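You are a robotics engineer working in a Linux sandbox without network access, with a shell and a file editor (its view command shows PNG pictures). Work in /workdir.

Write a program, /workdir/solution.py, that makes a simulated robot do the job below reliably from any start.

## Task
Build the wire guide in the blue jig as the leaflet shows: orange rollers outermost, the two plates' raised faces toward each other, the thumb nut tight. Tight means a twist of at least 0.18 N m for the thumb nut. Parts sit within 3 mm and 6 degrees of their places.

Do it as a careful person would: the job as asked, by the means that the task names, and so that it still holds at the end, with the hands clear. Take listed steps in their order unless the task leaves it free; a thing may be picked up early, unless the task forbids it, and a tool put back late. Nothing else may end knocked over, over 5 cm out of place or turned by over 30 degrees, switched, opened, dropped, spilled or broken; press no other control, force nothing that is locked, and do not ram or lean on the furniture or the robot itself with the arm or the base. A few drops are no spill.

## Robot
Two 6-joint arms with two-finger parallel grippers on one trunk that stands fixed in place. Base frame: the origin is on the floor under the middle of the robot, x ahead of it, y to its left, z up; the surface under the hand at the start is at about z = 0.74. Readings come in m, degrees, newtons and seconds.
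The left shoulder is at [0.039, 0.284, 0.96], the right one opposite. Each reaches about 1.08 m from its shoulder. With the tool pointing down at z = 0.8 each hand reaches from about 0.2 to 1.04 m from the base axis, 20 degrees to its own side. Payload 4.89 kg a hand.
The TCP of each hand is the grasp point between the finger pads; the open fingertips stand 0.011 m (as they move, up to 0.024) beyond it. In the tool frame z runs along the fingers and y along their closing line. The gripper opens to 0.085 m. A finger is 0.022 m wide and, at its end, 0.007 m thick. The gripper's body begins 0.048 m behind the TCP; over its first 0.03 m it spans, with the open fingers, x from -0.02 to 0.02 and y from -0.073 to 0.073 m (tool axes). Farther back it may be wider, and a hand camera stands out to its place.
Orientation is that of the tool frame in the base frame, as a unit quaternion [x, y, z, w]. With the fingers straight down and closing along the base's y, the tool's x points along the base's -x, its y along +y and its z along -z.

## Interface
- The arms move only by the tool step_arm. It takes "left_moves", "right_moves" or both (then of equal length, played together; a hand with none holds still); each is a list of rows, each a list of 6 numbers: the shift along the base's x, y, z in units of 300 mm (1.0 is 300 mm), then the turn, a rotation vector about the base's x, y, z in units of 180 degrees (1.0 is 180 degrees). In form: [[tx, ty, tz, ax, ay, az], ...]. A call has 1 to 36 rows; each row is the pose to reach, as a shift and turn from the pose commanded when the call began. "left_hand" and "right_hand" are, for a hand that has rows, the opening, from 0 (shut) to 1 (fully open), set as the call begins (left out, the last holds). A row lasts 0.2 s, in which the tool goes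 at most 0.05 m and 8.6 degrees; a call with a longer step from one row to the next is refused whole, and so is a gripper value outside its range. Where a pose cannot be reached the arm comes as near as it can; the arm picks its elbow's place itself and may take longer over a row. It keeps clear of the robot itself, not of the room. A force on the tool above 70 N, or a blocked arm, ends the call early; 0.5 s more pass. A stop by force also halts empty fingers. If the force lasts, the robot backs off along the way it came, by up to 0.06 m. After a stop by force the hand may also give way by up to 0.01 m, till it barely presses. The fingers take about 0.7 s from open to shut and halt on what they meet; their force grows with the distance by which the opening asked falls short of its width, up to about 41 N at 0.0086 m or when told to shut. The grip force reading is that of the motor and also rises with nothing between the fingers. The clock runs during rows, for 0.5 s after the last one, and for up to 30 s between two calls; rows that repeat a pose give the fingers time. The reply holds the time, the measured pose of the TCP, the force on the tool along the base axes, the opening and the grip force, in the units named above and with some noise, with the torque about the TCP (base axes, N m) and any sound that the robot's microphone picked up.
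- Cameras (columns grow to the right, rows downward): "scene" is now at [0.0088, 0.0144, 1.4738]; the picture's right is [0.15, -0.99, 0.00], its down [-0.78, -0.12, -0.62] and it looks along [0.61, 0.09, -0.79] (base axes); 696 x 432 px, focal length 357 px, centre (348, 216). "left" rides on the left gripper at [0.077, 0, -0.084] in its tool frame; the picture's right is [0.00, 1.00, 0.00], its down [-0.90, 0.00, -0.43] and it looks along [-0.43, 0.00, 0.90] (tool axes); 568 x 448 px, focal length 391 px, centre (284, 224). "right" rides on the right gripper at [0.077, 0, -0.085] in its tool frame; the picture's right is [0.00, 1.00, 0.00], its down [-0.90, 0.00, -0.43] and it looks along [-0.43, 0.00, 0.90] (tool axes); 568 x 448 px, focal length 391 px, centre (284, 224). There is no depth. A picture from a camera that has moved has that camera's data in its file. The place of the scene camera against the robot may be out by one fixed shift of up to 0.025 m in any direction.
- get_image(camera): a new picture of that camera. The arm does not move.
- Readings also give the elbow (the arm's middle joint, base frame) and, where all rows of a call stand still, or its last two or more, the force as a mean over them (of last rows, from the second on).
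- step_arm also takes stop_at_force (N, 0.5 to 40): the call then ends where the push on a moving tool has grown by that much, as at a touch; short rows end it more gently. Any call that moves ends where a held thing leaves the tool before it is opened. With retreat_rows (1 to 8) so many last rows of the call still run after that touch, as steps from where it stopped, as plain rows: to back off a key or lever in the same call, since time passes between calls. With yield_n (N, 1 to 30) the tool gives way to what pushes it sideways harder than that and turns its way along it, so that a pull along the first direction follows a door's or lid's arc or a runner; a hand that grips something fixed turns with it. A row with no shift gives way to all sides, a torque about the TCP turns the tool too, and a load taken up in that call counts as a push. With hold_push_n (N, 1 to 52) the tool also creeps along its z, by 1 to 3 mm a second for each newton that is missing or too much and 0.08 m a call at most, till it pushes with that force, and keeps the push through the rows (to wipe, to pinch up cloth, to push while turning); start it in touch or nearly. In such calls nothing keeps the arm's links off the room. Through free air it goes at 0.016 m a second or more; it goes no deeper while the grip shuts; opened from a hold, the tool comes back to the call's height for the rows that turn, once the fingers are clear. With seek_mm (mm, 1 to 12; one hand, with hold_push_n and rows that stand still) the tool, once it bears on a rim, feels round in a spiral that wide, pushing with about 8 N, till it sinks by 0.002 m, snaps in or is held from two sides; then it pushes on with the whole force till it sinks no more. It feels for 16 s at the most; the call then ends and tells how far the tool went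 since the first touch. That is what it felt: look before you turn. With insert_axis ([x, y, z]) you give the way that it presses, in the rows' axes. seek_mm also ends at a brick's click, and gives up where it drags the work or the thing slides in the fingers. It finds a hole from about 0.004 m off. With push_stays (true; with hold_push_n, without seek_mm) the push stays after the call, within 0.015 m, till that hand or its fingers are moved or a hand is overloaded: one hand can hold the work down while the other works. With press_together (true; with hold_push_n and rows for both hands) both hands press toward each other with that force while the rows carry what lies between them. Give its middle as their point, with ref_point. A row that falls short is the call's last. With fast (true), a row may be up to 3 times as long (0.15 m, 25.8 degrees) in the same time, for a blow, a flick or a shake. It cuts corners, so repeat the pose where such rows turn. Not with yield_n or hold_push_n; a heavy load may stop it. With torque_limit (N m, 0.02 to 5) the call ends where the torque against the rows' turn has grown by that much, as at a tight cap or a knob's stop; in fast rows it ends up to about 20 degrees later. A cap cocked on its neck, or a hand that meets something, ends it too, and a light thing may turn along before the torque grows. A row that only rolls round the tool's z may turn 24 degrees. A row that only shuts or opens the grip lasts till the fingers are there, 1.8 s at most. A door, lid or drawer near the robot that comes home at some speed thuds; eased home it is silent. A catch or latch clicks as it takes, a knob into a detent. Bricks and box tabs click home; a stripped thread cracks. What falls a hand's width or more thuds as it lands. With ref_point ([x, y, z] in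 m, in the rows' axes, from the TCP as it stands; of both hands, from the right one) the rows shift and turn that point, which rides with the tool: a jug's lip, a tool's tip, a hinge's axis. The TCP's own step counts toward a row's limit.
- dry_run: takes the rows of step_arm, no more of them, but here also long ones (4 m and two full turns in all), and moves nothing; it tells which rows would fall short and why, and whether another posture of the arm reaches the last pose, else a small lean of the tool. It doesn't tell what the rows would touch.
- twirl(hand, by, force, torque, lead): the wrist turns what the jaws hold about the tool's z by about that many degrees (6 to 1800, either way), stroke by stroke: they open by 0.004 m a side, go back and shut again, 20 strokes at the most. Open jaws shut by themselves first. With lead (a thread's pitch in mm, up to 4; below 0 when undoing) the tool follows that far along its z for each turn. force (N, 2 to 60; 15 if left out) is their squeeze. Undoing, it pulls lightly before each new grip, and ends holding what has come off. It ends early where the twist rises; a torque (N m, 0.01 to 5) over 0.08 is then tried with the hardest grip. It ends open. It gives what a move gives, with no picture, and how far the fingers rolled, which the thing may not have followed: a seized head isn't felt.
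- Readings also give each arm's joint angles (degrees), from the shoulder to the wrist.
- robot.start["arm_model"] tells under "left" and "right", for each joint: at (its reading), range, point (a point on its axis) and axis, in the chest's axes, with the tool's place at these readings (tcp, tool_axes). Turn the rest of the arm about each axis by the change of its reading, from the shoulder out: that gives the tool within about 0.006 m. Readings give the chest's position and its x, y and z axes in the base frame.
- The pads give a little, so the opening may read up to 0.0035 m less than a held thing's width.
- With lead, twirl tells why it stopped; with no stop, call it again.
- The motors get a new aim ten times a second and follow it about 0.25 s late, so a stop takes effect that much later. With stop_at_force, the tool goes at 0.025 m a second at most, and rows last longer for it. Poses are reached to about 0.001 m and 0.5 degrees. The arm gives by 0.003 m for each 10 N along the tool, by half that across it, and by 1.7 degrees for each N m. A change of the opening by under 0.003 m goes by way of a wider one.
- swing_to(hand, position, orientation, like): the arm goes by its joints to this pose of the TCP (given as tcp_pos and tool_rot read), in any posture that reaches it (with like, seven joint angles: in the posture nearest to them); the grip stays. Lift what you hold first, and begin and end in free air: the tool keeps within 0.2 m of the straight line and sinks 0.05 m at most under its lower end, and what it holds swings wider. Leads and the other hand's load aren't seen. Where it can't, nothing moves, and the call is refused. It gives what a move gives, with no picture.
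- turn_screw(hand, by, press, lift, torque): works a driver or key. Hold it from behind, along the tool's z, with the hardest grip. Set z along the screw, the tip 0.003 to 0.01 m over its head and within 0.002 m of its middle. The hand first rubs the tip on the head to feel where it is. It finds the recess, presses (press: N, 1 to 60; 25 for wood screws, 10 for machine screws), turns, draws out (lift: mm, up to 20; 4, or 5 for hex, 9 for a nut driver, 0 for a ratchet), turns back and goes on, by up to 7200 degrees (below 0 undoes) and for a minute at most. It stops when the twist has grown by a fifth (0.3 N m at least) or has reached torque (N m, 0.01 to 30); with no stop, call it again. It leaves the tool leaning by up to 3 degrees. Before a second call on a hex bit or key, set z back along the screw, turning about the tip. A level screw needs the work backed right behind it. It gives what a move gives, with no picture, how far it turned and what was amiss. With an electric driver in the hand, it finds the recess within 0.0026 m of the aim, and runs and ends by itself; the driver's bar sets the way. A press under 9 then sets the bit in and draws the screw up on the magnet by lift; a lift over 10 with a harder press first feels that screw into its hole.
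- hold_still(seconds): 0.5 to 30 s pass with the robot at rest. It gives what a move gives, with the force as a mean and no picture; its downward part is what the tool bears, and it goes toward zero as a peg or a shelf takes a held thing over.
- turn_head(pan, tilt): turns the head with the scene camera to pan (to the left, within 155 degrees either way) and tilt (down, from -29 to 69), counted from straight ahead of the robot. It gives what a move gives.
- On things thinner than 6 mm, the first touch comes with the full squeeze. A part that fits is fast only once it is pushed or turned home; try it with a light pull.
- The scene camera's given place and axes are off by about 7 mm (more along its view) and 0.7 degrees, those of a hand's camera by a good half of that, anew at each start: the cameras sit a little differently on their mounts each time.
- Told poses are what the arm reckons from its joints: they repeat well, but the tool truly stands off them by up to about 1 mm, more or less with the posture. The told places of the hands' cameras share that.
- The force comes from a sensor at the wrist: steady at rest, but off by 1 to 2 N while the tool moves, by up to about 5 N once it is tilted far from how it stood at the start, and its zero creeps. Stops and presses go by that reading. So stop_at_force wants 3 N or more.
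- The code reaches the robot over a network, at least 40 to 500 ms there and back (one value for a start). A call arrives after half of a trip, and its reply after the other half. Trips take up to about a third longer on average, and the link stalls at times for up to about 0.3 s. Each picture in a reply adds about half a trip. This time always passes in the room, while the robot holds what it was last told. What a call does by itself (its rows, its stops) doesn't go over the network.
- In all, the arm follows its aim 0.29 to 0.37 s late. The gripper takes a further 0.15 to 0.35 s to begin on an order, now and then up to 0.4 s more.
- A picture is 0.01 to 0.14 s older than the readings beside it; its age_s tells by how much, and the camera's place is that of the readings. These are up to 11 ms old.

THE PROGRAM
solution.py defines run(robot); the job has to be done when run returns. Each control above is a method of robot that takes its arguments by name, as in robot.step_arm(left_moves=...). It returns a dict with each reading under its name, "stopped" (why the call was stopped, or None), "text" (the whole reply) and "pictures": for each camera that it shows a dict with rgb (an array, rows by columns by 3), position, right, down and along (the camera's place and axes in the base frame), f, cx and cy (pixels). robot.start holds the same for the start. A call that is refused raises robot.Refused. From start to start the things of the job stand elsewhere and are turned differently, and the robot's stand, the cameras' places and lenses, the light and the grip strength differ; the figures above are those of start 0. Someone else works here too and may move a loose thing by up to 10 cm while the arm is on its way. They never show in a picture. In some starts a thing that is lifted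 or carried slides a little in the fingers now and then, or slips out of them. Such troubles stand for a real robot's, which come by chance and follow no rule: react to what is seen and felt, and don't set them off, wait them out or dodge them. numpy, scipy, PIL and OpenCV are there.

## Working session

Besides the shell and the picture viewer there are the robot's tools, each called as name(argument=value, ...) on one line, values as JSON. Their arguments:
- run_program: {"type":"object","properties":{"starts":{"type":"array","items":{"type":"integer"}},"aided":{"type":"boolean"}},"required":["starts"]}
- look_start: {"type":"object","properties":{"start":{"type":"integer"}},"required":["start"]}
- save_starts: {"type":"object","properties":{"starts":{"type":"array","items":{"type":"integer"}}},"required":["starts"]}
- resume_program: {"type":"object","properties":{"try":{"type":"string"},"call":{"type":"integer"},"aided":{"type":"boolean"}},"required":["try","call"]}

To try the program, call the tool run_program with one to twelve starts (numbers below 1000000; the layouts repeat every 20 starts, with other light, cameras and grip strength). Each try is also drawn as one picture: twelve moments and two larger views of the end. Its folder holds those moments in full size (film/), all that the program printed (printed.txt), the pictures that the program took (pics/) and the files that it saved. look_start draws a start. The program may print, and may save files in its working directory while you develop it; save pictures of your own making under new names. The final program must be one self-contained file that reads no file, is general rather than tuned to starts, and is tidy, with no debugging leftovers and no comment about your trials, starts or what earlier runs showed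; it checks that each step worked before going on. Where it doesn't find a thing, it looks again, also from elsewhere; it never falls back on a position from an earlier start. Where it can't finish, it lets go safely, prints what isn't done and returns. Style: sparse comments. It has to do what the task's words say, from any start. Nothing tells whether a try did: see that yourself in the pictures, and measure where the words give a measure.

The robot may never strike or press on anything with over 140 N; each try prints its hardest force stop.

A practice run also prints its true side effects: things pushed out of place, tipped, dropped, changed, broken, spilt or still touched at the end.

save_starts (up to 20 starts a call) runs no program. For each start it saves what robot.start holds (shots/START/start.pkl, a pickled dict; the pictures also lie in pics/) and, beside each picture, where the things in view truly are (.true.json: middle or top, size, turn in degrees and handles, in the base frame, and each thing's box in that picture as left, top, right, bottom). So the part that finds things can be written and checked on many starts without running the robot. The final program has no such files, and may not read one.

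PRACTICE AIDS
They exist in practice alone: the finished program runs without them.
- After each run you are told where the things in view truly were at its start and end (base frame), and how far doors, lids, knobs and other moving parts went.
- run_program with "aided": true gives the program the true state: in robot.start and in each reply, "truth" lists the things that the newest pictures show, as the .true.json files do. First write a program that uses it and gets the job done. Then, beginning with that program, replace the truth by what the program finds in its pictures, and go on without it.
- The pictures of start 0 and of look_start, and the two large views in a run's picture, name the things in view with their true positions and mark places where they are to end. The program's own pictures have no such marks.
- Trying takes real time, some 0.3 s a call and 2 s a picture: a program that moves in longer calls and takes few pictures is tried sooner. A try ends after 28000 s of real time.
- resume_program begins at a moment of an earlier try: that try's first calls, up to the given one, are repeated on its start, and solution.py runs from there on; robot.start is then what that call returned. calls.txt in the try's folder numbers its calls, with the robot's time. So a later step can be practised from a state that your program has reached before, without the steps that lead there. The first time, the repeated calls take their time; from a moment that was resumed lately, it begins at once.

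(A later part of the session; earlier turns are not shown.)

```bash
cd /workdir && cat src/a_geo.py src/b_parts.py src/c_gripper.py
```

```text
"""Builds the wire guide in the blue jig: bolt, plate, pins, rollers, spacer, plate, thumb nut."""
from collections import namedtuple
from contextlib import suppress
from functools import lru_cache
from itertools import chain, islice, product

import cv2
import numpy as np
from scipy.optimize import least_squares
from scipy.spatial import ConvexHull
from scipy.spatial.transform import Rotation as Rot

MM = 0.001
TABLE = 0.74


# ---------------------------------------------------------------- poses

def pose(xyz=(0, 0, 0), rot=None):
    T = np.eye(4)
    T[:3, 3] = xyz
    if rot is not None:
        T[:3, :3] = rot
    return T


def turn(axis, degrees):
    return Rot.from_euler(axis, degrees, degrees=True).as_matrix()


def flat(x, y, z, yaw=0.0):
    return pose((x, y, z), turn('z', yaw))


def twist(v):
    """Pose from a shift in mm and a rotation vector in degrees."""
    return pose(np.asarray(v[:3]) * MM, Rot.from_rotvec(np.radians(v[3:])).as_matrix())


def raised(T, dz):
    return pose((0, 0, dz)) @ T


def apply(T, P):
    return np.asarray(P) @ T[:3, :3].T + T[:3, 3]


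def inv(T):
    return pose(-T[:3, :3].T @ T[:3, 3], T[:3, :3].T)


def yaw_of(T):
    return np.degrees(np.arctan2(T[1, 0], T[0, 0]))


def tilt_of(T):
    return np.degrees(np.arccos(np.clip(T[2, 2], -1, 1)))


def wrap(degrees):
    return (degrees + 180) % 360 - 180


FLIP = pose(rot=turn('x', 180))


# ---------------------------------------------------------------- shapes

class Shape:
    """A rectangle (half sides `core`) grown by a radius that varies with z; all in mm."""

    def __init__(self, profile, at=(0, 0), core=(0, 0), cut=False, rims=None):
        self.z, self.r = np.array(profile, float).T * MM
        self.at, self.core, self.cut = np.array(at) * MM, np.array(core) * MM, cut
        self.rims = range(len(profile)) if rims is None else rims

    def distance(self, P):
        d, z = np.abs(P[..., :2] - self.at) - self.core, P[..., 2]
        side = np.hypot(np.maximum(d[..., 0], 0), np.maximum(d[..., 1], 0)) + np.minimum(d.max(axis=-1), 0)
        side -= np.interp(z, self.z, self.r)
        if self.cut:
            return np.maximum(side, self.z[0] - z) if self.z[0] > 0 else side
        return np.maximum(side, np.maximum(self.z[0] - z, z - self.z[-1]))

    def rim(self, k):
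        """Points and tangents round the k-th level."""
        r, P, N = self.r[k], [], []
        count = 3 if self.core.any() else int(np.clip(r / (0.6 * MM), 2, 10))
        for q, (sx, sy) in enumerate([(1, 1), (-1, 1), (-1, -1), (1, -1)]):
            a = (q + (np.arange(count) + 0.5) / count) * np.pi / 2
            corner = self.core * (sx, sy)
            N.append(np.c_[np.cos(a), np.sin(a)])
            P.append(corner + r * N[-1])
            side = self.core * (-sy, sx) - corner
            steps = int(round(np.abs(side).sum() / (2.5 * MM)))
            if steps:
                N.append(np.tile([np.cos((q + 1) * np.pi / 2), np.sin((q + 1) * np.pi / 2)], (steps, 1)))
                P.append(corner + r * N[-1] + side * ((np.arange(steps) + 0.5) / steps)[:, None])
        P, N = np.vstack(P) + self.at, np.vstack(N)
        return np.c_[P, np.full(len(P), self.z[k])], np.c_[-N[:, 1], N[:, 0], np.zeros(len(N))]

    def flanks(self, eye):
        """The outline of the round walls as seen from eye."""
        P, d = [np.zeros((0, 3))], eye[:2] - self.at
        for k in range(len(self.z) - 1):
            r, steps = self.r[k], int((self.z[k + 1] - self.z[k]) / (1.2 * MM))
            if self.cut or self.core.any() or r != self.r[k + 1] or steps < 2 or np.hypot(*d) < 1.5 * r:
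                continue
            z = np.linspace(self.z[k], self.z[k + 1], steps + 2)[1:-1]
            for sign in (-1, 1):
                a = np.arctan2(d[1], d[0]) + sign * np.arccos(r / np.hypot(*d))
                P.append(np.c_[np.tile(self.at + r * np.array([np.cos(a), np.sin(a)]), (steps, 1)), z])
        P = np.vstack(P)
        return P, np.tile([0.0, 0.0, 1.0], (len(P), 1))


class Model:
    """Shapes joined and cut. `points` lie on its edges, `hull` on its outside, `body` in it and `halo` round it."""

    def __init__(self, *shapes):
        self.shapes = shapes
        self.points, self.tangents = map(np.vstack, zip(*[s.rim(k) for s in shapes for k in s.rims]))
        self.hull = np.vstack([s.rim(k)[0] for s in shapes if not s.cut for k in range(len(s.z))])
        self.loops = [s.rim(k)[0] for s in shapes for k in range(len(s.z))]
        low, high = self.hull.min(axis=0), self.hull.max(axis=0)
        self.middle, self.height = (low + high) / 2, high[2]
        P = np.random.default_rng(0).uniform(low - 0.01, high + 0.01, (20000, 3))
        self.body = P[self.distance(P) < 0][:160]
        self.halo = P[np.min([s.distance(P) for s in shapes if not s.cut], axis=0) > 6 * MM][:60]

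    def distance(self, P):
        d = np.full(P.shape[:-1], np.inf)
        for s in self.shapes:
            d = np.maximum(d, -s.distance(P)) if s.cut else np.minimum(d, s.distance(P))
        return d

    def edges(self, eye):
        return map(np.vstack, zip((self.points, self.tangents), *[s.flanks(eye) for s in self.shapes]))


class Easel:
    """The leaflet: a sheet that rises backward from its foot at y = 0, solid underneath."""

    def __init__(self, half, depth, height):
        self.half, self.slope = half * MM, np.array([0, depth, height]) * MM
        x, s = np.linspace(-self.half, self.half, 60), np.linspace(0, 1, 40)
        self.hull = np.vstack([self.on_sheet(x, 0), self.on_sheet(x, 1)] + [self.on_sheet(e, s) for e in x[[0, -1]]])
        self.hull = np.vstack([self.hull, self.hull * (1, 1, 0)])
        self.middle, self.height = self.slope / 2, self.slope[2]

    def on_sheet(self, x, s):
        return np.reshape(x, (-1, 1)) * np.array([1.0, 0, 0]) + np.reshape(s, (-1, 1)) * self.slope

    def distance(self, P):
        normal = np.cross((1, 0, 0), self.slope) / np.linalg.norm(self.slope)
        return np.max([P @ normal, np.abs(P[..., 0]) - self.half, P[..., 1] - self.slope[1], P[..., 2] - self.height], axis=0)


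RAY = np.r_[np.arange(0.3, 4, 0.4), np.arange(4, 30, 1.0), np.arange(30, 90, 2.0)] * MM


def hidden(P, eye, model, T, margin=-0.1 * MM):
    d = eye - P
    d /= np.linalg.norm(d, axis=1, keepdims=True)
    return (model.distance(apply(inv(T), P[:, None] + d[:, None] * RAY[:, None])) < margin).any(axis=1)


# ---------------------------------------------------------------- the things of the job (mm)

HOLES = (-8, 12, 34, 55)
BOLT_AT = -40.4
STAND_HOLES = (-40, 0, 40, 80)
STAND_POCKET = -80

# width: across the place where it is gripped; tip: how far above its foot the fingertips end
Kind = namedtuple('Kind', 'name colour model width tip', defaults=(0, 0))

LEAFLET = Kind('leaflet', 'paper', Easel(212, 190, 267))
JIG = Kind('jig', 'blue', Model(
    Shape([(0, 6), (20, 6)], core=(99, 36)),
    Shape([(16, 0.3), (18, 0.3), (20, 2.3)], core=(74.1, 19.1), cut=True, rims=[2]),
    Shape([(10, 0.3), (16, 0.3)], at=(BOLT_AT, 0), core=(6, 6), cut=True, rims=[]),
    *[Shape([(20, 4.85), (22.5, 4.85)], at=(x, y)) for x in (-91.9, 91.9) for y in (-30, 30)]))
POCKET = Model(Shape([(15, 0.3), (16, 0.3)], at=(BOLT_AT, 0), core=(6, 6), rims=[1]))
LETTERING = np.array([(x, y, 20) for x in (-47, 47) for y in (-35, -26)]) * MM
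STAND = Kind('axle stand', 'yellow', Model(
    Shape([(0, 4.4), (20, 4.4)], core=(93.6, 13.6)),
    Shape([(12, 0.3), (19, 0.3), (20, 1.4)], at=(STAND_POCKET, 0), core=(6, 6), cut=True, rims=[2]),
    *[Shape([(4, 4.3), (19, 4.3), (20, 5.35)], at=(x, 0), cut=True, rims=[2]) for x in STAND_HOLES]))
PLATE = Kind('rail plate', 'pale', Model(
    Shape([(0, 2), (4, 2)], core=(72, 17)),
    Shape([(4, 9.4), (12, 9.4)], core=(61.6, 6.2)),
    Shape([(0, 3.1), (0.4, 2.75), (9, 2.75), (12, 5.55)], at=(BOLT_AT, 0), core=(10.6, 0), cut=True, rims=[1, 2, 3]),
    *[Shape([(0, 3), (0.4, 2.6), (9.1, 2.6), (12, 5.4)], at=(x, 0), cut=True, rims=[1, 2, 3]) for x in HOLES]), 31.2, 5.5)
BOLT = Kind('bolt', 'steel', Model(
    Shape([(0, 0.3), (4.8, 0.3)], core=(5.55, 5.55)),
    Shape([(4.8, 2.45), (61.5, 2.45), (62.5, 1.5)], rims=[1, 2])), 4.9, 38)
PIN = Kind('axle pin', 'steel', Model(
    Shape([(0, 1.8), (0.7, 2.4), (9.4, 2.4), (11, 3.95), (39, 3.95), (40.6, 2.4), (49.3, 2.4), (50, 1.8)],
          rims=[1, 3, 4, 5, 6])), 7.9, 22)
ORANGE = Kind('orange roller', 'orange', Model(
    Shape([(0, 8.5), (0.5, 9), (9.5, 9), (12, 7.4), (14.5, 9), (23.5, 9), (24, 8.5)], rims=[1, 2, 4, 5]),
    Shape([(0, 4.9), (0.9, 4.2), (23.1, 4.2), (24, 4.9)], cut=True)), 18, 5)
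WHITE = ORANGE._replace(name='white roller', colour='pale')
SPACER = Kind('spacer', 'red', Model(
    Shape([(0, 12.4), (0.5, 12.9), (25.5, 12.9), (26, 12.4)], rims=[1, 2]),
    Shape([(0, 4), (1.3, 2.8), (24.7, 2.8), (26, 4)], cut=True)), 25.8, 5)
NUT = Kind('thumb nut', 'yellow', Model(
    Shape([(0, 7.45), (5.6, 7.45)]),
    Shape([(5.6, 13.5), (15, 13.5), (16, 12.6)], rims=[0, 1]),
    Shape([(0, 3.4), (0.8, 2.6), (15.2, 2.6), (16, 3.4)], cut=True, rims=[0, 2, 3])), 26.4, 4)
STANDING = (PLATE, ORANGE, SPACER, NUT, WHITE)
SLOTS = [(BOLT, flat(STAND_POCKET * MM, 0, 12 * MM))] + [(PIN, flat(x * MM, 0, 4 * MM)) for x in STAND_HOLES]

# x, z: the place in the jig; entry: how far the part goes down over or into what takes it
Step = namedtuple('Step', 'name kind x z entry flipped', defaults=(False,))
STEPS = [Step('bolt', BOLT, BOLT_AT, 10, 6),
         Step('lower plate', PLATE, 0, 16, 57),
         *[Step(f'pin {k + 1}', PIN, HOLES[k], 16, 12) for k in (3, 2, 1, 0)],
         *[Step(f'roller {k + 1}', ORANGE if k in (0, 3) else WHITE, HOLES[k], 28, 38) for k in (3, 2, 1, 0)],
         Step('spacer', SPACER, BOLT_AT, 28, 45),
         Step('upper plate', PLATE, 0, 66, 19, True),
         Step('thumb nut', NUT, BOLT_AT, 70.4, 3)]
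NUT_SEAT = 66
THREAD_PITCH = 0.8
# N m, one for each round of twirling; the later ones are for a grip that slips at the first
NUT_TORQUES = (0.3,) * 4 + (0.22,) * 3


class Thing:
    """slot: its pose in the axle stand, if it is there; sure: whether its pose is known well enough to grasp it."""

    def __init__(self, kind, T, slot=None, sure=True):
        self.kind, self.model, self.T, self.slot, self.sure = kind, kind.model, T, slot, sure

    @property
    def centre(self):
        return apply(self.T, self.model.middle)

    @property
    def hull(self):
        return apply(self.T, self.model.hull)


# ---------------------------------------------------------------- the gripper's shape

DOWN = pose(rot=turn('y', 180))


def hand_pose(xyz, yaw, lean=0.0):
    """Fingers down, the camera looking toward yaw; lean tips the fingers that way too."""
    return pose(xyz, turn('z', yaw) @ turn('y', -lean)) @ DOWN


def hand_yaw(T):
    """From -200 to 160 degrees: the wrists never turn past that seam."""
    return wrap(np.degrees(np.arctan2(-T[0, 1], T[1, 1])) + 20) - 20


def tip_reach(opening):
    return float(np.interp(opening, [0, 0.021, 0.042, 0.064, 0.085], [24, 24, 22.2, 17.8, 11])) * MM


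def finger_boxes(opening):
    """Boxes (x0, x1, y0, y1, z0, z1) round the fingers, in mm in the tool frame."""
    half, tip = opening / MM / 2, tip_reach(opening) / MM
    parts = [(11, half, half + 7.5, tip - 38, tip), (7, half + 7, half + 13, tip - 40, tip - 11),
             (19, half + 2, half + 20, -70, tip - 37), (14, half + 20, max(half + 36, 52), -70, tip - 41)]
    return [(-x, x, *sorted((s * y0, s * y1)), z0, z1) for x, y0, y1, z0, z1 in parts for s in (-1, 1)]


@lru_cache(64)
def hand_points(opening):
    """Points on the fingers, the palm, the camera and the wrist."""
    body = [(-20, 20, -70, 70, -78, -48), (-42, 42, -50, 50, -170, -78), (40, 105, -25, 25, -115, -62),
            (-55, 55, -55, 55, -300, -170)]
    points = []
    for box in finger_boxes(opening) + body:
        step = 3 if box[5] > 0 else 5 if box[5] > -60 else 8 if box[5] > -100 else 20
        axes = [np.linspace(a, b, int(np.ceil((b - a) / step)) + 1) for a, b in zip(box[::2], box[1::2])]
        P = np.stack(np.meshgrid(*axes), -1).reshape(-1, 3)
        points.append(P[((P == P.min(axis=0)) | (P == P.max(axis=0))).any(axis=1)])
    return np.vstack(points) * MM


def gaps(poses, points, things):
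    """For each pose, how far the points that ride with it stay from the things and the table."""
    boxes = [(t, inv(t.T), t.hull.min(axis=0) - 0.025, t.hull.max(axis=0) + 0.025) for t in things]
    out = []
    for T in poses:
        P = apply(T, points)
        low, high = P.min(axis=0), P.max(axis=0)
        gap = min(0.025, low[2] - TABLE)
        for thing, back, a, b in boxes:
            if (a < high).all() and (b > low).all():
                near = P[((P > a) & (P < b)).all(axis=1)]
                gap = thing.model.distance(apply(back, near)).min(initial=gap)
        out.append(gap)
    return np.array(out)
```

```bash
cd /workdir && cat src/d_vision.py
```

```text
# ---------------------------------------------------------------- seeing

# share: the part of the model's visible edges that the pictures show; merit also grows with their number
Fit = namedtuple('Fit', 'T share merit')

SHARP = 12
HUES = {'red': (-2, 14), 'orange': (22.5, 10.5), 'yellow': (48, 15), 'blue': (220, 30)}


class View:
    """A picture of a hand's camera. Its clues tell by colour: 1 for it, -1 against, 0 for hidden or explained."""

    def __init__(self, picture, tool, mount, opening):
        self.soft = cv2.GaussianBlur(picture['rgb'].astype(np.float32), (0, 0), 0.7)
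        self.f, self.centre = picture['f'], np.array([picture['cx'], picture['cy']]) - 0.5
        self.picture, self.tool, self.opening, self.T = picture, tool, opening, tool @ mount
        fingers = [np.stack(np.meshgrid(*np.reshape(box, (3, 2)) * MM), -1).reshape(-1, 3) for box in finger_boxes(opening)]
        self.fingers = np.max([self.outline(apply(tool, P), 0) for P in fingers], axis=0)
        self.finger_gap = cv2.distanceTransform(1 - self.fingers, cv2.DIST_L2, 3)
        gx, gy = (cv2.Sobel(self.soft, cv2.CV_32F, *d) / 4 for d in ((1, 0), (0, 1)))
        xx, xy, yy = (gx * gx).sum(axis=2), (gx * gy).sum(axis=2), (gy * gy).sum(axis=2)
        self.grain = cv2.GaussianBlur(np.dstack([xx - yy, 2 * xy]) / (xx + yy + 400)[..., None], (0, 0), 1)
        self.sharp, self.known = (xx + yy > SHARP ** 2) & (self.finger_gap > 14), np.zeros_like(self.fingers)
        self.sort_colours()

    @property
    def eye(self):
        return self.T[:3, 3]

    def remounted(self, mount):
        return View(self.picture, self.tool, mount, self.opening)

    def project(self, P):
        Q = apply(inv(self.T), P)
        return self.centre + self.f * Q[..., :2] / np.maximum(Q[..., 2:], 0.01)

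    def on_plane(self, uv, z):
        d = np.c_[(uv - self.centre) / self.f, np.ones(len(uv))] @ self.T[:3, :3].T
        return self.eye + d * (z - self.eye[2]) / np.minimum(d[:, 2:], -1e-3)

    def sample(self, image, uv):
        uv = uv.astype(np.float32)
        return cv2.remap(image, uv[..., 0], uv[..., 1], cv2.INTER_LINEAR)

    def outline(self, P, grow):
        mask = np.zeros(self.soft.shape[:2], np.uint8)
        P = P[(P - self.eye) @ self.T[:3, 2] > 0.01]
        if len(P) > 2:
            cv2.fillConvexPoly(mask, cv2.convexHull(np.round(self.project(P)).astype(np.int32)), 1)
        return cv2.dilate(mask, np.ones((2 * grow + 1,) * 2, np.uint8))

    def sort_colours(self):
        free = self.finger_gap > 14
        sat = cv2.cvtColor(self.soft, cv2.COLOR_RGB2HSV)[..., 1]
        balanced = self.soft / np.median(self.soft[free & (sat <= max(0.3, np.quantile(sat[free], 0.1)))], axis=0)
        hue, sat, _ = cv2.split(cv2.cvtColor(balanced, cv2.COLOR_RGB2HSV))
        masks = {name: (sat > 0.4) & (np.abs(wrap(hue - middle)) < half) for name, (middle, half) in HUES.items()}
        light, size = balanced.min(axis=2), int(0.07 * self.f / (self.eye[2] - TABLE))
        ground = cv2.GaussianBlur(np.where(sat > 0.3, 1, light), (0, 0), 2.5) + 9 * ~free
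        ground = cv2.morphologyEx(ground.astype(np.float32), cv2.MORPH_OPEN, np.ones((size, size), np.uint8))
        masks['pale'] = (sat < 0.4) & (light > 1.35 * np.maximum(ground, 0.8))
        self.clues = {name: cv2.GaussianBlur(2 * mask.astype(np.float32) - 1, (0, 0), 1) * free for name, mask in masks.items()}

    def explain(self, things):
        for thing in things:
            covered = {thing.kind.colour: thing.hull, 'pale': thing.hull}
            if thing.kind is JIG:
                covered['pale'] = apply(thing.T, LETTERING)
            if thing.kind is LEAFLET:
                covered = dict.fromkeys(self.clues, thing.hull)
            for colour in covered.keys() & self.clues.keys():
                self.clues[colour] *= 1 - self.outline(covered[colour], 4)
            if thing.kind in (JIG, STAND, PLATE):
                cv2.polylines(self.known, [np.int32(self.project(apply(thing.T, P)) + 0.5) for P in thing.model.loops], True, 1, 5)
            if thing.kind not in (STAND, PLATE):
                self.known |= self.outline(covered['pale'], 4)

    def confine(self, on_table):
        rows, columns = np.indices(self.known.shape).reshape(2, -1)
        inside = on_table(self.on_plane(np.c_[columns, rows], TABLE)).reshape(self.known.shape)
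        self.known |= ~inside
        for clue in self.clues.values():
            clue *= inside

    def stray_clue(self, kind):
        """Where colour tells nothing, a stray part shows by edges that no known thing accounts for."""
        size = int(min(kind.width, 20) * MM * self.f / (self.eye[2] - TABLE)) | 1
        edges = cv2.morphologyEx(np.uint8(self.sharp & (self.known == 0)), cv2.MORPH_CLOSE,
                                 cv2.getStructuringElement(cv2.MORPH_ELLIPSE, (size, size)))
        clue = np.where(edges, 1, np.where((self.known > 0) | (self.finger_gap <= 14), 0, -1)).astype(np.float32)
        colour = self.clues.get(kind.colour, 0)
        return np.where(colour == 0, cv2.GaussianBlur(clue, (0, 0), 1.5), colour)

    def table_points(self):
        """Points round the largest even patch, which is the table top."""
        slope = np.hypot(*np.gradient(cv2.GaussianBlur(self.soft, (0, 0), 2), axis=(0, 1))).max(axis=2)
        even = cv2.erode(np.uint8((slope < 2.2) & (self.finger_gap > 14)), np.ones((25, 25), np.uint8))
        _, labels, stats, _ = cv2.connectedComponentsWithStats(cv2.dilate(even, np.ones((19, 19), np.uint8)))
        patch = np.argwhere(labels == 1 + stats[1:, cv2.CC_STAT_AREA].argmax())[:, ::-1]
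        return self.on_plane(cv2.convexHull(patch.astype(np.int32))[:, 0], TABLE)[:, :2]

    def corners(self, thing):
        """The outermost pixels of the patch of the thing's colour."""
        _, labels = cv2.connectedComponents((self.clues[thing.kind.colour] > 0).astype(np.uint8))
        overlap = np.bincount(labels[self.outline(thing.hull, 0) > 0], minlength=labels.max() + 1)
        patch = np.argwhere((labels > 0) & (overlap[labels] > 200))[:, ::-1]
        return patch[ConvexHull(patch).vertices] if len(patch) else np.zeros((0, 2))

    def outside(self, pixels, P):
        """How far the pixels lie outside the outline of the points P."""
        sides = ConvexHull(self.project(P)).equations
        return (pixels @ sides[:, :2].T + sides[:, 2]).max(axis=1)

    def visible_edges(self, model, T, others=(), margin=12):
        P, tangents = model.edges(apply(inv(T), self.eye))
        Q = apply(T, P)
        ok = self.sample(self.finger_gap, self.project(Q)[None])[0] > margin
        for other, at in [(model, T)] + [(t.model, t.T) for t in others]:
            ok[ok] = ~hidden(Q[ok], self.eye, other, at)
        return P[ok], tangents[ok]

    def find_edges(self, P, tangents, reach):
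        """For each point: the normal in the picture, the nearest strong edge along it and its strength."""
        uv = self.project(P)
        t = self.project(P + 1e-4 * tangents) - uv
        t /= np.linalg.norm(t, axis=1, keepdims=True) + 1e-9
        n = np.c_[-t[:, 1], t[:, 0]]
        s = np.arange(-reach - 1, reach + 1.01, 0.5)
        line = uv[:, None] + n[:, None] * s[:, None]
        profile = sum(self.sample(self.soft, line + k * t[:, None]) for k in (-1, 0, 1)) / 3
        g = np.linalg.norm(profile[:, 2:] - profile[:, :-2], axis=2)
        left, mid, right, s = g[:, :-2], g[:, 1:-1], g[:, 2:], s[2:-2]
        rank = np.where((mid >= left) & (mid > right), np.sqrt(mid) * np.exp(-0.5 * (s / (0.8 * reach)) ** 2), 0)
        i, k = np.arange(len(P)), rank.argmax(axis=1)
        a, b, c = left[i, k], mid[i, k], right[i, k]
        shift = s[k] + 0.25 * np.clip((c - a) / np.maximum(2 * b - a - c, 1e-6), -1, 1)
        return n, uv + n * shift[:, None], np.where(rank[i, k] > 0, b, 0)


def solve(views, model, place, spread, reaches=(3, 2, 2, 1.5), **sight):
    """Finds x so that the model at place(x, view) lies on the edges. Also returns how well each edge point is met."""
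    spread = np.asarray(spread, float)
    x, free = np.zeros(len(spread)), np.flatnonzero(spread)
    edges = [(view, *view.visible_edges(model, place(x, view), **sight)) for view in views]
    for reach in reaches:
        H, b, met = np.diag(1 / spread[free] ** 2), x[free] / spread[free] ** 2, []
        for view, P, tangents in edges:
            if len(P) < 8:
                continue
            T = place(x, view)
            n, target, strength = view.find_edges(apply(T, P), tangents @ T[:3, :3].T, reach)
            r, *nudged = [((view.project(apply(place(at, view), P)) - target) * n).sum(axis=1)
                          for at in [x, *(x + 0.01 * np.eye(len(x))[free])]]
            J = (np.array(nudged) - r) / 0.01
            w = np.clip((strength - 4) / 16, 0, 1) / (1 + (r / (0.35 * reach)) ** 2)
            H, b = H + (J * w) @ J.T, b + (J * w) @ r
            met.extend(np.exp(-0.5 * (r / 0.6) ** 2) * np.clip(strength / 30, 0, 1))
        x[free] -= np.linalg.solve(H, b)
    return x, np.array(met or [0.0])


def align_camera(views, mount, thing, others):
    """The camera's true mount and the thing's pose that agree best with all the views, and the share of edges met."""
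    place = lambda x, view: view.T @ inv(view.tool @ mount @ twist(x[:6])) @ thing.T @ twist(x[6:])
    spread, block = np.array([5, 5, 5, 1, 1, 1, 9, 9, 0.05, 0.01, 0.01, 3]), thing.model.shapes[0]
    hull, corners = np.vstack([block.rim(k)[0] for k in block.rims]), [view.corners(thing) for view in views]
    misses = lambda x: np.concatenate([x / spread] + [v.outside(c, apply(place(x, v), hull)) for v, c in zip(views, corners)])
    rough = least_squares(misses, np.zeros(12), loss='soft_l1', x_scale=spread, ftol=1e-4).x
    x, met = solve(views, thing.model, lambda x, view: place(rough + x, view), spread, (5, 4, 3, 2, 2, 1.5), others=others)
    return mount @ twist((rough + x)[:6]), thing.T @ twist((rough + x)[6:]), (met > 0.2).mean()


def place_all(poses, P):
    return P @ poses[:, :3, :3].transpose(0, 2, 1) + poses[:, None, :3, 3]


def climb(score, starts, spread, middle, rounds=40, axes=np.eye(3)):
    """Improves each of the poses by random steps about `middle`. Returns them and their scores, best first."""
    rng, poses = np.random.default_rng(0), np.array(starts)
    best = score(poses)
    for scale in np.geomspace(1, 0.08, rounds):
        step, trial = rng.normal(size=(len(poses), 6)) * spread * scale, poses.copy()
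        trial[:, :3, :3] = Rot.from_rotvec(np.radians(step[:, 3:] @ axes.T)).as_matrix() @ poses[:, :3, :3]
        trial[:, :3, 3] += (poses[:, :3, :3] - trial[:, :3, :3]) @ middle + step[:, :3] @ axes.T * MM
        new = score(trial)
        poses[new > best], best = trial[new > best], np.maximum(new, best)
    order = np.argsort(-best)
    return poses[order], best[order]


def fit(views, model, T, spread, axes=np.eye(3), **sight):
    """Lays the model on the edges near T; spread tells how far it may shift (mm) and turn (degrees) along `axes`."""
    edges = []
    for view in views:
        P, tangents = (a[::1 + len(a) // 200] for a in view.visible_edges(model, T, **sight))
        du, dv = (view.project(apply(T, P + 1e-4 * tangents)) - view.project(apply(T, P))).T
        if len(P):
            edges.append((view, P, np.c_[np.cos(2 * np.arctan2(du, -dv)), np.sin(2 * np.arctan2(du, -dv))]))
    if not edges:
        return Fit(T, 0.0, 0.0)
    aligned = lambda poses: sum((v.sample(v.grain, v.project(place_all(poses, P))) * n).sum(axis=(1, 2)) for v, P, n in edges)
    T = climb(aligned, [T] * 40, np.multiply(spread, 0.7), model.middle, 30, axes)[0][0]
    frame = pose(apply(T, model.middle), axes)
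    place = lambda x, view=None: frame @ twist(x) @ inv(frame) @ T
    x, met = solve(views, model, place, spread, **sight)
    return Fit(place(x), (met > 0.2).mean(), (met - 0.25).sum())


def best_fit(fits):
    return max(fits, key=lambda f: f.merit)


def support(views, colour, poses, P, weight=1.0):
    """For each pose, the mean clue under the points P, in each view."""
    Q = place_all(poses, P)
    return np.array([(view.sample(view.clues[colour], view.project(Q)) * weight).mean(axis=1) for view in views])


def cover(views, kind, poses):
    """How well each pose covers a patch of the kind's colour and size; of a plate only the upper face is bright."""
    P = kind.model.body * (1, 1, 0) + (0, 0, kind.model.height) if kind is PLATE else kind.model.body
    spill = np.maximum(support(views, kind.colour, poses, kind.model.halo), 0)
    return (support(views, kind.colour, poses, P) - spill).sum(axis=0)


def match(views, kind, starts, spread):
    return climb(lambda poses: cover(views, kind, poses), starts, spread, kind.model.middle)


def find_leaflet(views):
    """Its foot is a bright edge of the right length that ends on dark table at both sides."""
    values = [view.soft.mean(axis=2) for view in views]
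    dark, bright = np.quantile(values, [0.5, 0.97])
    for view, value in zip(views, values):
        paper = np.clip((value - (dark + bright) / 2) * 4 / (bright - dark), -1, 1)
        view.clues['paper'] = (cv2.GaussianBlur(paper, (0, 0), 1.5) * (view.finger_gap > 14)).astype(np.float32)
    sheet = LEAFLET.model
    x, s = np.linspace(-1, 1, 40) * (sheet.half - 0.006), np.linspace(0.015, 0.15, 12)
    inside = np.vstack([sheet.on_sheet(x, 0.012), sheet.on_sheet(x[0], s), sheet.on_sheet(x[-1], s)])
    outside = inside + np.repeat([(0, -0.008, -0.003), (-0.011, 0, 0), (0.011, 0, 0)], [40, 12, 12], axis=0)
    P, weight = np.vstack([inside, outside]), np.repeat([1, -1], len(inside))
    rng = np.random.default_rng(0)
    edge = np.vstack([v.on_plane(np.argwhere(np.diff(v.clues['paper'], axis=0) > 0.3)[:, ::-1], TABLE) for v in views])
    if not len(edge):
        return None
    starts = np.array([flat(*p, rng.uniform(-135, -45)) for p in rng.choice(edge, 6000)])
    rate = lambda poses: support(views, 'paper', poses, P, weight).sum(axis=0)
    poses, scores = climb(rate, starts[np.argsort(-rate(starts))[:60]], [6, 40, 0, 0, 0, 2], np.zeros(3), 120)
    return Thing(LEAFLET, poses[0]) if scores[0] > 0.5 else None


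def blobs(views, kind, z, allowed):
    """Places at height z where a patch of the kind's colour is large enough to be part of it."""
    size = np.sort(np.ptp(kind.model.hull, axis=0))
    places = []
    for view in views:
        _, _, stats, centres = cv2.connectedComponentsWithStats((view.clues[kind.colour] > 0.3).astype(np.uint8))
        P = view.on_plane(centres[1:], z)
        area = stats[1:, cv2.CC_STAT_AREA] * (np.linalg.norm(P - view.eye, axis=1) / view.f) ** 2
        places += [p for p in P[area > 0.08 * size[1] * size[2]] if allowed(p)]
    return places


def turned(kind, T, A):
    """The pose T turned by A about the thing's middle."""
    return T @ pose(kind.model.middle) @ A @ pose(-kind.model.middle)


def twins(kind, T):
    """Poses that cover about the same pixels as T."""
    turns = [np.eye(4), flat(0, 0, 0, 180)] if kind in (JIG, STAND, PLATE) else [np.eye(4)]
    if kind in (PLATE, NUT, BOLT):
        turns += [A @ FLIP for A in turns]
    return [turned(kind, T, A) for A in turns]


def spins(kind, T):
    """The turns about its own axis that a bolt may have; a lying one rests on a flat of its head."""
    if kind is not BOLT:
        return [T]
    angles = (0, 22, -22, 45) if abs(T[2, 2]) > 0.6 else [wrap(4 * np.degrees(np.arctan2(T[2, 1], T[2, 0]))) / 4]
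    return [T @ flat(0, 0, 0, angle) for angle in angles]


def find(views, kind, allowed):
    """The things of a kind that stand on the table, surest first; marks them as explained."""
    found, long = [], kind in (JIG, STAND, PLATE)
    for _ in range(4):
        places = blobs(views, kind, TABLE + kind.model.height / 2, allowed)
        if not places:
            break
        starts = [flat(x, y, TABLE, yaw) for x, y, _ in places for yaw in range(0, 180, 12 if long else 45)]
        poses, scores = match(views, kind, starts, [15, 15, 0, 0, 0, 8] if long else [5, 5, 0, 0, 0, 0])
        if scores[0] < 0.4:
            break
        best = best_fit(fit(views, kind.model, T, [3, 3, 0, 0, 0, 2 * long]) for T in twins(kind, poses[0]))
        found.append((best.share * min(scores[0], 1.5), Thing(kind, best.T, sure=best.share > 0.5 and scores[0] > 0.7)))
        for view in views:
            view.explain([found[-1][1]])
    return [thing for _, thing in sorted(found, key=lambda f: -f[0])]


def sightings(views, colour, allowed):
    """Places in the room at which most of the views show the colour."""
    rng, P = np.random.default_rng(0), [np.zeros((1, 3))]
    for view in views:
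        pixels = np.argwhere(view.clues[colour] > 0.5)[:, ::-1]
        if len(pixels):
            P.append(view.on_plane(rng.choice(pixels, 2000), TABLE + rng.uniform(0.002, 0.08, (2000, 1))))
    P = np.vstack(P)
    P = P[np.argsort(-sum(view.sample(view.clues[colour], view.project(P)[None])[0] for view in views))]
    _, firsts = np.unique(np.round(P / 0.006), axis=0, return_index=True)
    return list(islice(filter(allowed, P[np.sort(firsts)]), 200))


def recognise(views, kind, allowed, others):
    """Finds a part that may lie in any way, also on top of other things."""
    for view in views:
        view.clues[kind.colour] = view.stray_clue(kind)
    ways = [turn('z', yaw) @ turn('y', 0 if kind is PLATE else 90) for yaw in range(0, 360, 15)]
    ways += [np.eye(3), turn('x', 180)] * (kind is not PLATE)
    ways += [turn('z', yaw) @ turn('y', tilt) for yaw in range(0, 360, 30) for tilt in (25, 55) if kind in (PIN, BOLT)]
    sunk = lambda T: -min(t.model.distance(apply(inv(t.T) @ T, kind.model.body)).min() for t in others) if others else 0
    places = sightings(views, kind.colour, allowed)
    if not places:
        return None
    starts = np.array([[pose(p - R @ kind.model.middle, R) for p in places] for R in ways])
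    starts = np.vstack([poses[np.argsort(-cover(views, kind, poses))[:8]] for poses in starts])
    poses, scores = match(views, kind, starts, [4, 4, 4, 4, 4, 6])
    scores = scores * [allowed(apply(T, kind.model.middle)) and sunk(T) < 6 * MM for T in poses]
    if scores.max() < 0.2:
        return None
    distinct, ends = [], kind.model.hull[[0, len(kind.model.hull) // 2]] if kind is PLATE else [(0, 0, 0), (0, 0, kind.model.height)]
    for T in poses[scores > 0.65 * scores.max()]:
        if len(distinct) < 16 and all(np.linalg.norm(apply(T, ends) - apply(U, ends), axis=1).max() > 6 * MM for U in distinct):
            distinct.append(T)
    refit = lambda T, scale: fit(views, kind.model, T, np.array([2, 2, 2, 6, 6, 6]) * scale, others=others)
    covered = lambda f: cover(views, kind, np.array(twins(kind, f.T))).max()
    worth = lambda f: f.merit + 60 * covered(f) - 40 * max(sunk(f.T) / MM - 2, 0)
    fits = sorted((refit(T, 1) for T in distinct), key=worth)
    best = max((refit(S, 1) for f in fits[-3:] for T in twins(kind, f.T) for S in spins(kind, T)), key=worth)
    best = refit(spins(kind, best.T)[0], 0.5)
    return Thing(kind, settled(kind, best.T), sure=covered(best) > 1.4 and best.share > 0.33) if covered(best) > 0.6 else None


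def settled(kind, T):
    """A pose that is close to resting on the table is put right on it."""
    if apply(T, kind.model.hull)[:, 2].min() > TABLE + 2.5 * MM:
        return T
    axis, middle = T[:3, 2], apply(T, kind.model.middle)
    rests = [np.array([0, 0, np.sign(axis[2])])] + [np.r_[axis[:2], -0.06 * (kind is BOLT)]] * (kind is not PLATE)
    rest = max(rests, key=lambda r: r @ axis)
    if rest @ axis > np.cos(np.radians(5 if kind is PLATE else 8)) ** 2:
        T = pose(middle, Rot.from_rotvec(np.cross(axis, rest)).as_matrix()) @ pose(-middle) @ T
    return raised(T, TABLE - apply(T, kind.model.hull)[:, 2].min())
```

```bash
cd /workdir && cat src/e_hand.py src/f_grasps.py src/g_cell.py
```

```text
# ---------------------------------------------------------------- moving

class Trouble(Exception):
    """Something went otherwise than planned; a new look may mend it."""


class Failure(Exception):
    """The job can't be finished."""


def between(A, B, step, degrees=8):
    ya, yb = hand_yaw(A), hand_yaw(B)
    Ra = turn('z', -ya) @ A[:3, :3]
    tip = Rot.from_matrix(turn('z', -yb) @ B[:3, :3] @ Ra.T).as_rotvec()
    count = int(max(1, np.ceil(np.linalg.norm(B[:3, 3] - A[:3, 3]) / step),
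                    np.ceil(np.hypot(yb - ya, np.degrees(np.linalg.norm(tip))) / degrees)))
    return [pose(A[:3, 3] + s * (B[:3, 3] - A[:3, 3]), turn('z', ya + s * (yb - ya)) @ Rot.from_rotvec(s * tip).as_matrix() @ Ra)
            for s in np.arange(1, count + 1) / count]


def along(way, step, degrees=8):
    return [T for A, B in zip(way, way[1:]) for T in between(A, B, step, degrees)]


class Hand:
    def __init__(self, robot, side):
        self.robot, self.side = robot, side
        self.sign = 1 if side == 'left' else -1
        self.base = np.array(robot.start['arm_model'][side]['point'][0][:2])
        self.part, self.held, self.width, self.way = None, None, 0.0, []
        self.read(robot.start)
        picture = robot.start['pictures'][side]
        u, _, vt = np.linalg.svd(np.c_[picture['right'], picture['down'], picture['along']])
        self.mount, self.calibrated = inv(self.T) @ pose(picture['position'], u @ vt), False

    def read(self, reply):
        self.T = pose(reply[f'{self.side}_tcp_pos'], Rot.from_quat(reply[f'{self.side}_tool_rot']).as_matrix())
        self.opening = reply[f'{self.side}_opening']
        if self.part:
            self.part.T = self.T @ self.held
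            self.way, name = [self.way[0], self.part.centre], self.part.kind.name
            if self.opening < 1.5 * MM or 'left the tool' in (reply['stopped'] or ''):
                self.part = None
                raise Trouble(f'the {name} slipped out')
            if abs(self.opening - self.width) > 2 * MM:
                self.width = self.opening
                raise Trouble(f'the {name} shifted in the fingers')
        return reply['stopped']

    def rows(self, poses):
        rows, last = [], np.zeros(3)
        for T in poses:
            v = Rot.from_matrix(T[:3, :3] @ self.T[:3, :3].T).as_rotvec() / np.pi
            last = v - 2 * v / np.linalg.norm(v) if np.linalg.norm(v - last) > 1.2 else v
            rows.append([*(T[:3, 3] - self.T[:3, 3]) / 0.3, *last])
        return {f'{self.side}_moves': np.array(rows).tolist()}

    def play(self, poses, opening=None, **options):
        if opening is not None:
            options[f'{self.side}_hand'] = float(np.clip(opening / 0.085, 0, 1))
        return self.read(self.robot.step_arm(**self.rows(poses), **options))

    def move(self, *goals, step=0.045, opening=None):
        poses = along([self.T, *goals], step) + [goals[-1]]
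        size = 36 if np.ptp([hand_yaw(T) for T in [self.T] + poses]) < 160 else 20
        for k in range(0, len(poses), size):
            stopped = self.play(poses[k:k + size], None if k else opening)
            if stopped:
                raise Trouble(f'the {self.side} arm was stopped: {stopped}')
        if np.linalg.norm(self.T[:3, 3] - goals[-1][:3, 3]) > 8 * MM:
            raise Trouble(f'the {self.side} arm fell short')

    def feel(self, goal, step, force):
        """Goes straight down to the goal, or till it touches something."""
        height = self.T[2, 3] - goal[2, 3]
        return self.play(between(raised(goal, height), goal, max(step, height / 35)), stop_at_force=force)

    def grip(self, opening):
        self.play([self.T] * 3, opening)

    def take(self, part, G, width):
        """Shuts the fingers on the part, having come to the grasp G. Tells whether they hold it."""
        self.grip(0)
        if not max(min(width, part.kind.width * MM, part.model.height) - 3.5 * MM, 1.5 * MM) < self.opening < width + 2 * MM:
            return False
        held = inv(G) @ part.T
        held[:3, :3] = Rot.from_matrix(held[:3, :3]).as_matrix()
        held[:3, 3] += apply(inv(self.T), part.centre) * (1, 0, 1) - apply(held, part.model.middle)
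        self.part, self.held, self.width, self.way, part.slot = part, held, self.opening, [part.centre], None
        return True

    def release(self, opening):
        self.part, self.way = None, []
        self.grip(opening)

    def look(self):
        return View(self.robot.get_image(camera=self.side)['pictures'][self.side], self.T, self.mount, self.opening)

    def points(self, opening):
        P = hand_points(round(opening, 3))
        return np.vstack([P, apply(self.held, self.part.model.hull)]) if self.part else P

    def near_enough(self, T):
        wrist = T[:2, 3] - 0.242 * T[:2, 2]
        return -155 < self.sign * hand_yaw(T) < 135 and 0.28 < np.linalg.norm(wrist - self.base) < 0.905

    def upright(self, T):
        """The pose, if one is needed, in which a hand that lies flat at T stands up for its travel."""
        out = T[:2, 3] - self.base
        return [hand_pose((*self.base + out * min(1, 0.78 / np.linalg.norm(out)), T[2, 3]), hand_yaw(T))] if T[2, 2] > -0.8 else []

    def reaches(self, T):
        above = raised(T, 0.06)
        poses = along([self.T, *self.upright(self.T), *self.upright(above), above], 0.3, 25) + [T]
        return 'every row is in reach' in self.robot.dry_run(**self.rows(poses))['text']


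# ---------------------------------------------------------------- grasps

Grasp = namedtuple('Grasp', 'T width cost')
STEEPEST, FLATTEST, PASSING_LEAN = 28, -62, 20


def right_way_up(part):
    """The part's pose with its z upward, if it looks the same from both ends."""
    alike = part.kind in (PIN, ORANGE, WHITE, SPACER)
    return turned(part.kind, part.T, FLIP) if alike and part.T[2, 2] < 0 else part.T


def standing_grasps(part, leans, shifts=(0,), up=(0, 0, 1)):
    """From above, the fingers on both sides of a part that stands on one of its ends."""
    kind, T, width, tip = part.kind, part.T, part.kind.width, part.kind.tip
    if T[:3, 2] @ up < 0:
        T = turned(kind, T, FLIP)
        width, tip = (38, 3) if kind is PLATE else (width, tip)
    shifts = (0, -18, 18, -36, 36) if kind is PLATE else shifts
    for spin in range(0, 360, {PLATE: 180, BOLT: 90}.get(kind, 6)):
        for lean in leans:
            height = tip + 10 * np.cos(np.radians(lean)) + 11 * np.sin(np.radians(abs(lean)))
            for x in shifts:
                G = T @ hand_pose(turn('z', spin) @ (x * MM, 0, height * MM), spin, lean) @ pose((0, 0, 10 * MM - tip_reach(width * MM)))
                yield Grasp(G, width * MM, abs(lean) / 10 + abs(x) / (10 if kind is PLATE else 2))


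def corner_grasp(part, foot, axis, yaw, lean, height, beyond):
    """The fingers' lowest corner lies `height` along the axis from the foot and `beyond` the axis (mm)."""
    R = hand_pose((0, 0, 0), yaw, lean)[:3, :3]
    corner = foot + (axis * height + np.cross(R[:, 1], axis) * -beyond) * MM
    return pose(corner - R @ (11 * MM, 0, tip_reach(part.kind.width * MM)), R)


def turning_grasps(part):
    """Grasps from which a turn about the closing line stands the part up, or lays it down if it is on its head."""
    kind, tilt = part.kind, tilt_of(part.T)
    if tilt > 165:
        T = turned(kind, part.T, FLIP)
        for yaw in range(-150, 150, 10):
            yield Grasp(corner_grasp(part, T[:3, 3], T[:3, 2], yaw, STEEPEST, 3, 9), kind.width * MM, 0)
        return
    for T in [part.T] + [turned(kind, part.T, FLIP)] * (kind not in (BOLT, NUT)):
        tilt, axis = tilt_of(T), T[:3, 2]
        if tilt < 96:
            lean = STEEPEST * min(tilt, 90) / 90
            height = {PIN: 15, BOLT: 12}.get(kind, 3) + 22 * np.sin(np.radians(tilt - lean))
            for beyond in (11, 8, 5.5, 3):
                G = corner_grasp(part, T[:3, 3], axis, np.degrees(np.arctan2(-axis[1], -axis[0])), lean, height, beyond)
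                yield Grasp(G, kind.width * MM, 1 - beyond / 11)


def lying_grasps(part):
    """From above, at any angle to a lying part; best right across it, else from end to end. A steep one by its top."""
    heading, hull = np.degrees(np.arctan2(part.T[1, 2], part.T[0, 2])), part.hull
    if part.kind in (PIN, BOLT) and abs(part.T[2, 2]) > 0.7:
        hull = hull[hull[:, 2] > hull[:, 2].max() - 0.014]
    centre = (hull.min(axis=0) + hull.max(axis=0)) / 2 if len(hull) < len(part.hull) else part.centre
    for spin, shift, lean, beyond in product(range(0, 360, 15), (0, -4, 4, -8.5, 8.5), (0, 14, 26), (8, 5.5, 3)):
        R = hand_pose((0, 0, 0), heading + spin, lean)[:3, :3]
        width, skew = np.ptp(hull @ R[:, 1]), abs(wrap(4 * spin)) / 4
        tip = centre + turn('z', heading + spin) @ (shift * MM, 0, (11 * np.sin(np.radians(lean)) - beyond) * MM)
        cost = 1 - beyond / 8 + abs(shift) / 6 + lean / 10 + skew / 8 + 2 * (45 < spin % 180 < 135)
        if width < 0.07:
            yield Grasp(pose(tip, R) @ pose((0, 0, -tip_reach(width))), width, cost)


# ---------------------------------------------------------------- the work place

HIGH = 1.05
# x, y, yaw, lean of the left hand: the usual round, and a wider one that looks from other sides
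ROUND = [(0.6, 0.38, 0, 10), (0.35, 0.38, 0, 0), (0.35, 0.1, 0, 0), (0.35, -0.18, 0, 0), (0.6, -0.18, 0, 10), (0.6, 0.1, 0, 10)]
WIDE_ROUND = [(0.74, 0.55, -60, 0), (0.6, 0.66, 0, 5), (0.35, 0.64, 0, 0), (0.45, 0.25, -90, 0), (0.3, -0.22, -60, 5),
              (0.55, -0.22, -45, 20), (0.7, -0.05, -30, 10), (0.78, 0.2, -90, 0), (0.7, 0.1, 80, 0)]
# yaw and lean of close views
ANGLES = [(70, 0), (10, -15), (-45, 15), (-90, 0)]


class Cell:
    """Knows where things are, and moves the hands among them."""

    def __init__(self, robot):
        self.robot, self.left, self.right = robot, Hand(robot, 'left'), Hand(robot, 'right')
        self.table = self.leaflet = self.jig = self.stand = None
        self.loose, self.built = [], []

    def things(self, *but):
        return [t for t in (self.leaflet, self.jig, self.stand, *self.built, *self.loose) if t and t not in but]

    def near(self, place, radius, *but):
        return [t for t in self.things(self.leaflet, *but) if t.model.distance(apply(inv(t.T), place)) < radius]

    def on_table(self, place, margin=0.015):
        return (place[..., :2] @ self.table[:, :2].T + self.table[:, 2]).max(axis=-1) < -margin

    def needed(self, kind):
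        return sum(step.kind is kind for step in STEPS[len(self.built):])

    def park(self, hand):
        goal = hand_pose((0.35, 0.52 * hand.sign, HIGH), 0)
        if np.linalg.norm(hand.T[:3, 3] - goal[:3, 3]) > 0.01:
            self.carry(hand, goal)

    def make_way(self, hand):
        self.park(self.right if hand is self.left else self.left)

    def reaches(self, hand, T):
        self.make_way(hand)
        return hand.reaches(T)

    def travel(self, hand, goal, opening=None):
        self.make_way(hand)
        self.carry(hand, goal, opening)

    def carry(self, hand, goal, opening=None):
        """Up, across at the lowest height that clears everything, and down."""
        points, things = hand.points(max(hand.opening, opening or 0)), self.things(hand.part)
        z = max(T[2, 3] + TABLE + 0.04 - apply(T, points)[:, 2].min() for T in (hand.T, goal))
        for z in np.arange(z, z + 0.35, 0.012):
            A, B = (raised(T, max(0, z - T[2, 3])) for T in (hand.T, goal))
            way = [A, *hand.upright(A), *hand.upright(B), B]
            if gaps([A] + along(way, 0.015), points, things).min() > (0.02 if hand.part else 0.012):
                break
        way = way[int(A[2, 3] - hand.T[2, 3] < MM):] + [goal] * int(B[2, 3] - goal[2, 3] > MM)
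        if opening is not None and way[0] is A and gaps([hand.T], points, things)[0] < 0.012:
            hand.move(way.pop(0))
        hand.move(*way, opening=opening)

    def look_at(self, hand, place, yaw, lean, distance):
        """A picture of the place from as near to this yaw, lean and distance as the hand can come."""
        changes = [(a, b, c) for a in (0, -15, 15, -30, 30, -50, 50) for b in (0, 10, 20, 30) for c in (0, 0.03, 0.06, 0.1, 0.16)]
        for a, b, c in sorted(changes, key=lambda v: abs(v[0]) / 20 + v[1] / 10 + v[2] / 0.04):
            T = hand_pose(place, yaw + a, lean + b) @ pose((0, 0, -distance - c))
            if hand.near_enough(T) and gaps([T], hand_points(0.085), self.things())[0] > 0.015 and self.reaches(hand, T):
                self.travel(hand, T, 0.085)
                return hand.look()
        return None

    def look_round(self, hand, place, distance):
        angles = [(yaw * hand.sign, lean) for yaw, lean in ANGLES]
        angles = min(angles, angles[::-1], key=lambda a: abs(a[0][0] - hand_yaw(hand.T)))
        return [view for yaw, lean in angles if (view := self.look_at(hand, place, yaw, lean, distance))]

    def overlook(self, stations):
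        views = []
        for x, y, yaw, lean in stations:
            self.travel(self.left, hand_pose((x, y, HIGH), yaw, lean), 0.085)
            views.append(self.left.look())
        return views

    def calibrate(self, hand, thing):
        """Finds how the hand's camera truly sits, from views of a thing of known shape. Returns its pose and the views."""
        views = self.look_round(hand, apply(thing.T, (0, 0, thing.model.height)), 0.09)
        for view in views:
            view.explain([t for t in self.things(thing) if t.slot is None])
        if len(views) > 1:
            mount, T, share = align_camera(views, hand.mount, thing, self.near(thing.centre, 0.15, thing))
            if share > 0.55:
                hand.mount, hand.calibrated = mount, True
                return T, [view.remounted(mount) for view in views]
        raise Trouble(f'the {hand.side} camera could not be checked against the {thing.kind.name}')

    def find_jig(self, views):
        """Finds the leaflet and the jig, and sets the left camera right by the jig."""
        self.leaflet = find_leaflet(views)
        for view in views:
            view.explain(self.things(self.jig))
        self.jig = next(iter(find(views, JIG, self.on_table)), None)
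        if not self.jig:
            raise Trouble('the jig is not in sight')
        T, close = self.calibrate(self.left, self.jig)
        self.jig.T = max(twins(JIG, T), key=lambda T: fit(close, POCKET, T, [0.5, 0.5, 0, 0, 0, 0]).merit)
        views = [view.remounted(self.left.mount) for view in views]
        self.leaflet = find_leaflet(views)
        return views

    def find_stand(self, views):
        """Finds the axle stand, and sees from its side what it holds and so which end is which."""
        before, self.stand = self.stand, next(iter(find(views, STAND, self.on_table)), None)
        view = self.stand and self.look_at(self.left, self.stand.centre, wrap(2 * yaw_of(self.stand.T) + 180) / 2, 15, 0.13)
        options = []
        for T in twins(STAND, self.stand.T) if view else ():
            found = fit([view], STAND.model, T, [4, 4, 0, 0, 0, 1.5])
            fits = [(fit([view], kind.model, found.T @ slot, [0.5, 0.5, 0.3, 1.5, 1.5, 0], others=[Thing(STAND, found.T)]), kind, slot)
                    for kind, slot in SLOTS]
            parts = [Thing(kind, found.T @ slot, slot) for f, kind, slot in fits if f.share > 0.5]
            as_before = bool(before) and T[:3, 0] @ before.T[:3, 0] > 0.9
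            if found.share > 0.4:
                options.append(((as_before, found.merit + sum(max(f.merit, 0) for f, _, _ in fits)), found.T, parts))
        if not options:
            self.stand = before
            raise Trouble('the axle stand is not in sight')
        _, self.stand.T, self.loose = max(options, key=lambda option: option[0])

    def survey(self, wide):
        """Looks over the whole table and lists the loose things anew."""
        views = self.overlook(ROUND)
        self.table = ConvexHull(np.vstack([view.table_points() for view in views])).equations
        views += self.overlook(WIDE_ROUND * wide)
        if not self.left.calibrated:
            views = self.find_jig(views)
        for view in views:
            view.explain(self.things(self.stand, *self.loose))
        self.find_stand(views)
        for view in views:
            view.explain([self.stand] + self.loose)
        for kind in STANDING:
            self.loose += find(views, kind, self.on_table)[:self.needed(kind)]
        for plate in self.parts(PLATE):
            plate.sure = False
        return views

    def parts(self, kind):
        return [part for part in self.loose if part.kind is kind]

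    def lacks(self, kind):
        return len(self.parts(kind)) < self.needed(kind)

    def search(self, kind, views, way):
        """Looks closely wherever the views show something like a lost part, and along the way that it was carried."""
        places = []
        for view in views:
            view.confine(self.on_table)
        for _ in range(2):
            if found := recognise(views, kind, self.on_table, []):
                places.append(found.centre)
                for view in views:
                    view.explain([found])
        for place in places + [np.r_[place[:2], TABLE + 0.02] for place in way]:
            if self.lacks(kind) and (part := self.examine(kind, place)):
                self.loose.append(part)

    def examine(self, kind, place):
        """Finds out from several sides how a part lies that is at or near the place. None if there is none."""
        for _ in range(3):
            views = self.look_round(self.left, place, 0.085)
            for view in views:
                view.explain(self.things())
                view.confine(self.on_table)
            allowed = lambda p: self.on_table(p) and np.linalg.norm(p - place) < 0.14
            part = recognise(views, kind, allowed, self.near(place, 0.08))
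            if not part:
                break
            if np.linalg.norm(part.centre - place) < 0.04:
                return part if part.sure else None
            place = part.centre
        return None

    def make_sure(self, kind):
        for part in self.parts(kind):
            if not part.sure:
                self.loose.remove(part)
                self.loose += filter(None, [self.examine(kind, part.centre)])

    def move_stand(self, T):
        self.stand.T = T
        for part in self.loose:
            if part.slot is not None:
                part.T = T @ part.slot

    def check_place(self, view, part):
        """Refines the part's place by a view from right above it. Tells whether it is there."""
        others = self.near(part.centre, 0.06, part)
        if part.slot is not None:
            stand = fit([view], STAND.model, self.stand.T, [3, 3, 0.3, 0, 0, 1.5], others=self.near(self.stand.centre, 0.1, self.stand))
            if stand.share < 0.45:
                raise Trouble('the axle stand is not where it was')
            self.move_stand(stand.T)
            return True
        spread = [3, 3, 0.2, 0, 0, 3 if part.kind is BOLT else 2 if part.kind is PLATE or 15 < tilt_of(part.T) < 165 else 0]
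        found, *rivals = [best_fit(fit([view], part.model, S, spread, others=others) for S in spins(part.kind, T))
                          for T in twins(part.kind, part.T)]
        if found.share < (0.33 if part.kind in (PIN, BOLT) else 0.5) or any(rival.merit > found.merit for rival in rivals):
            return False
        part.T = found.T
        view.explain(self.things())
        close = lambda p: np.linalg.norm(p - part.centre) < 0.09
        if any(t.sure for kind in STANDING for t in find([view], kind, close)):
            raise Trouble('something has been put beside the ' + part.kind.name)
        return True
```

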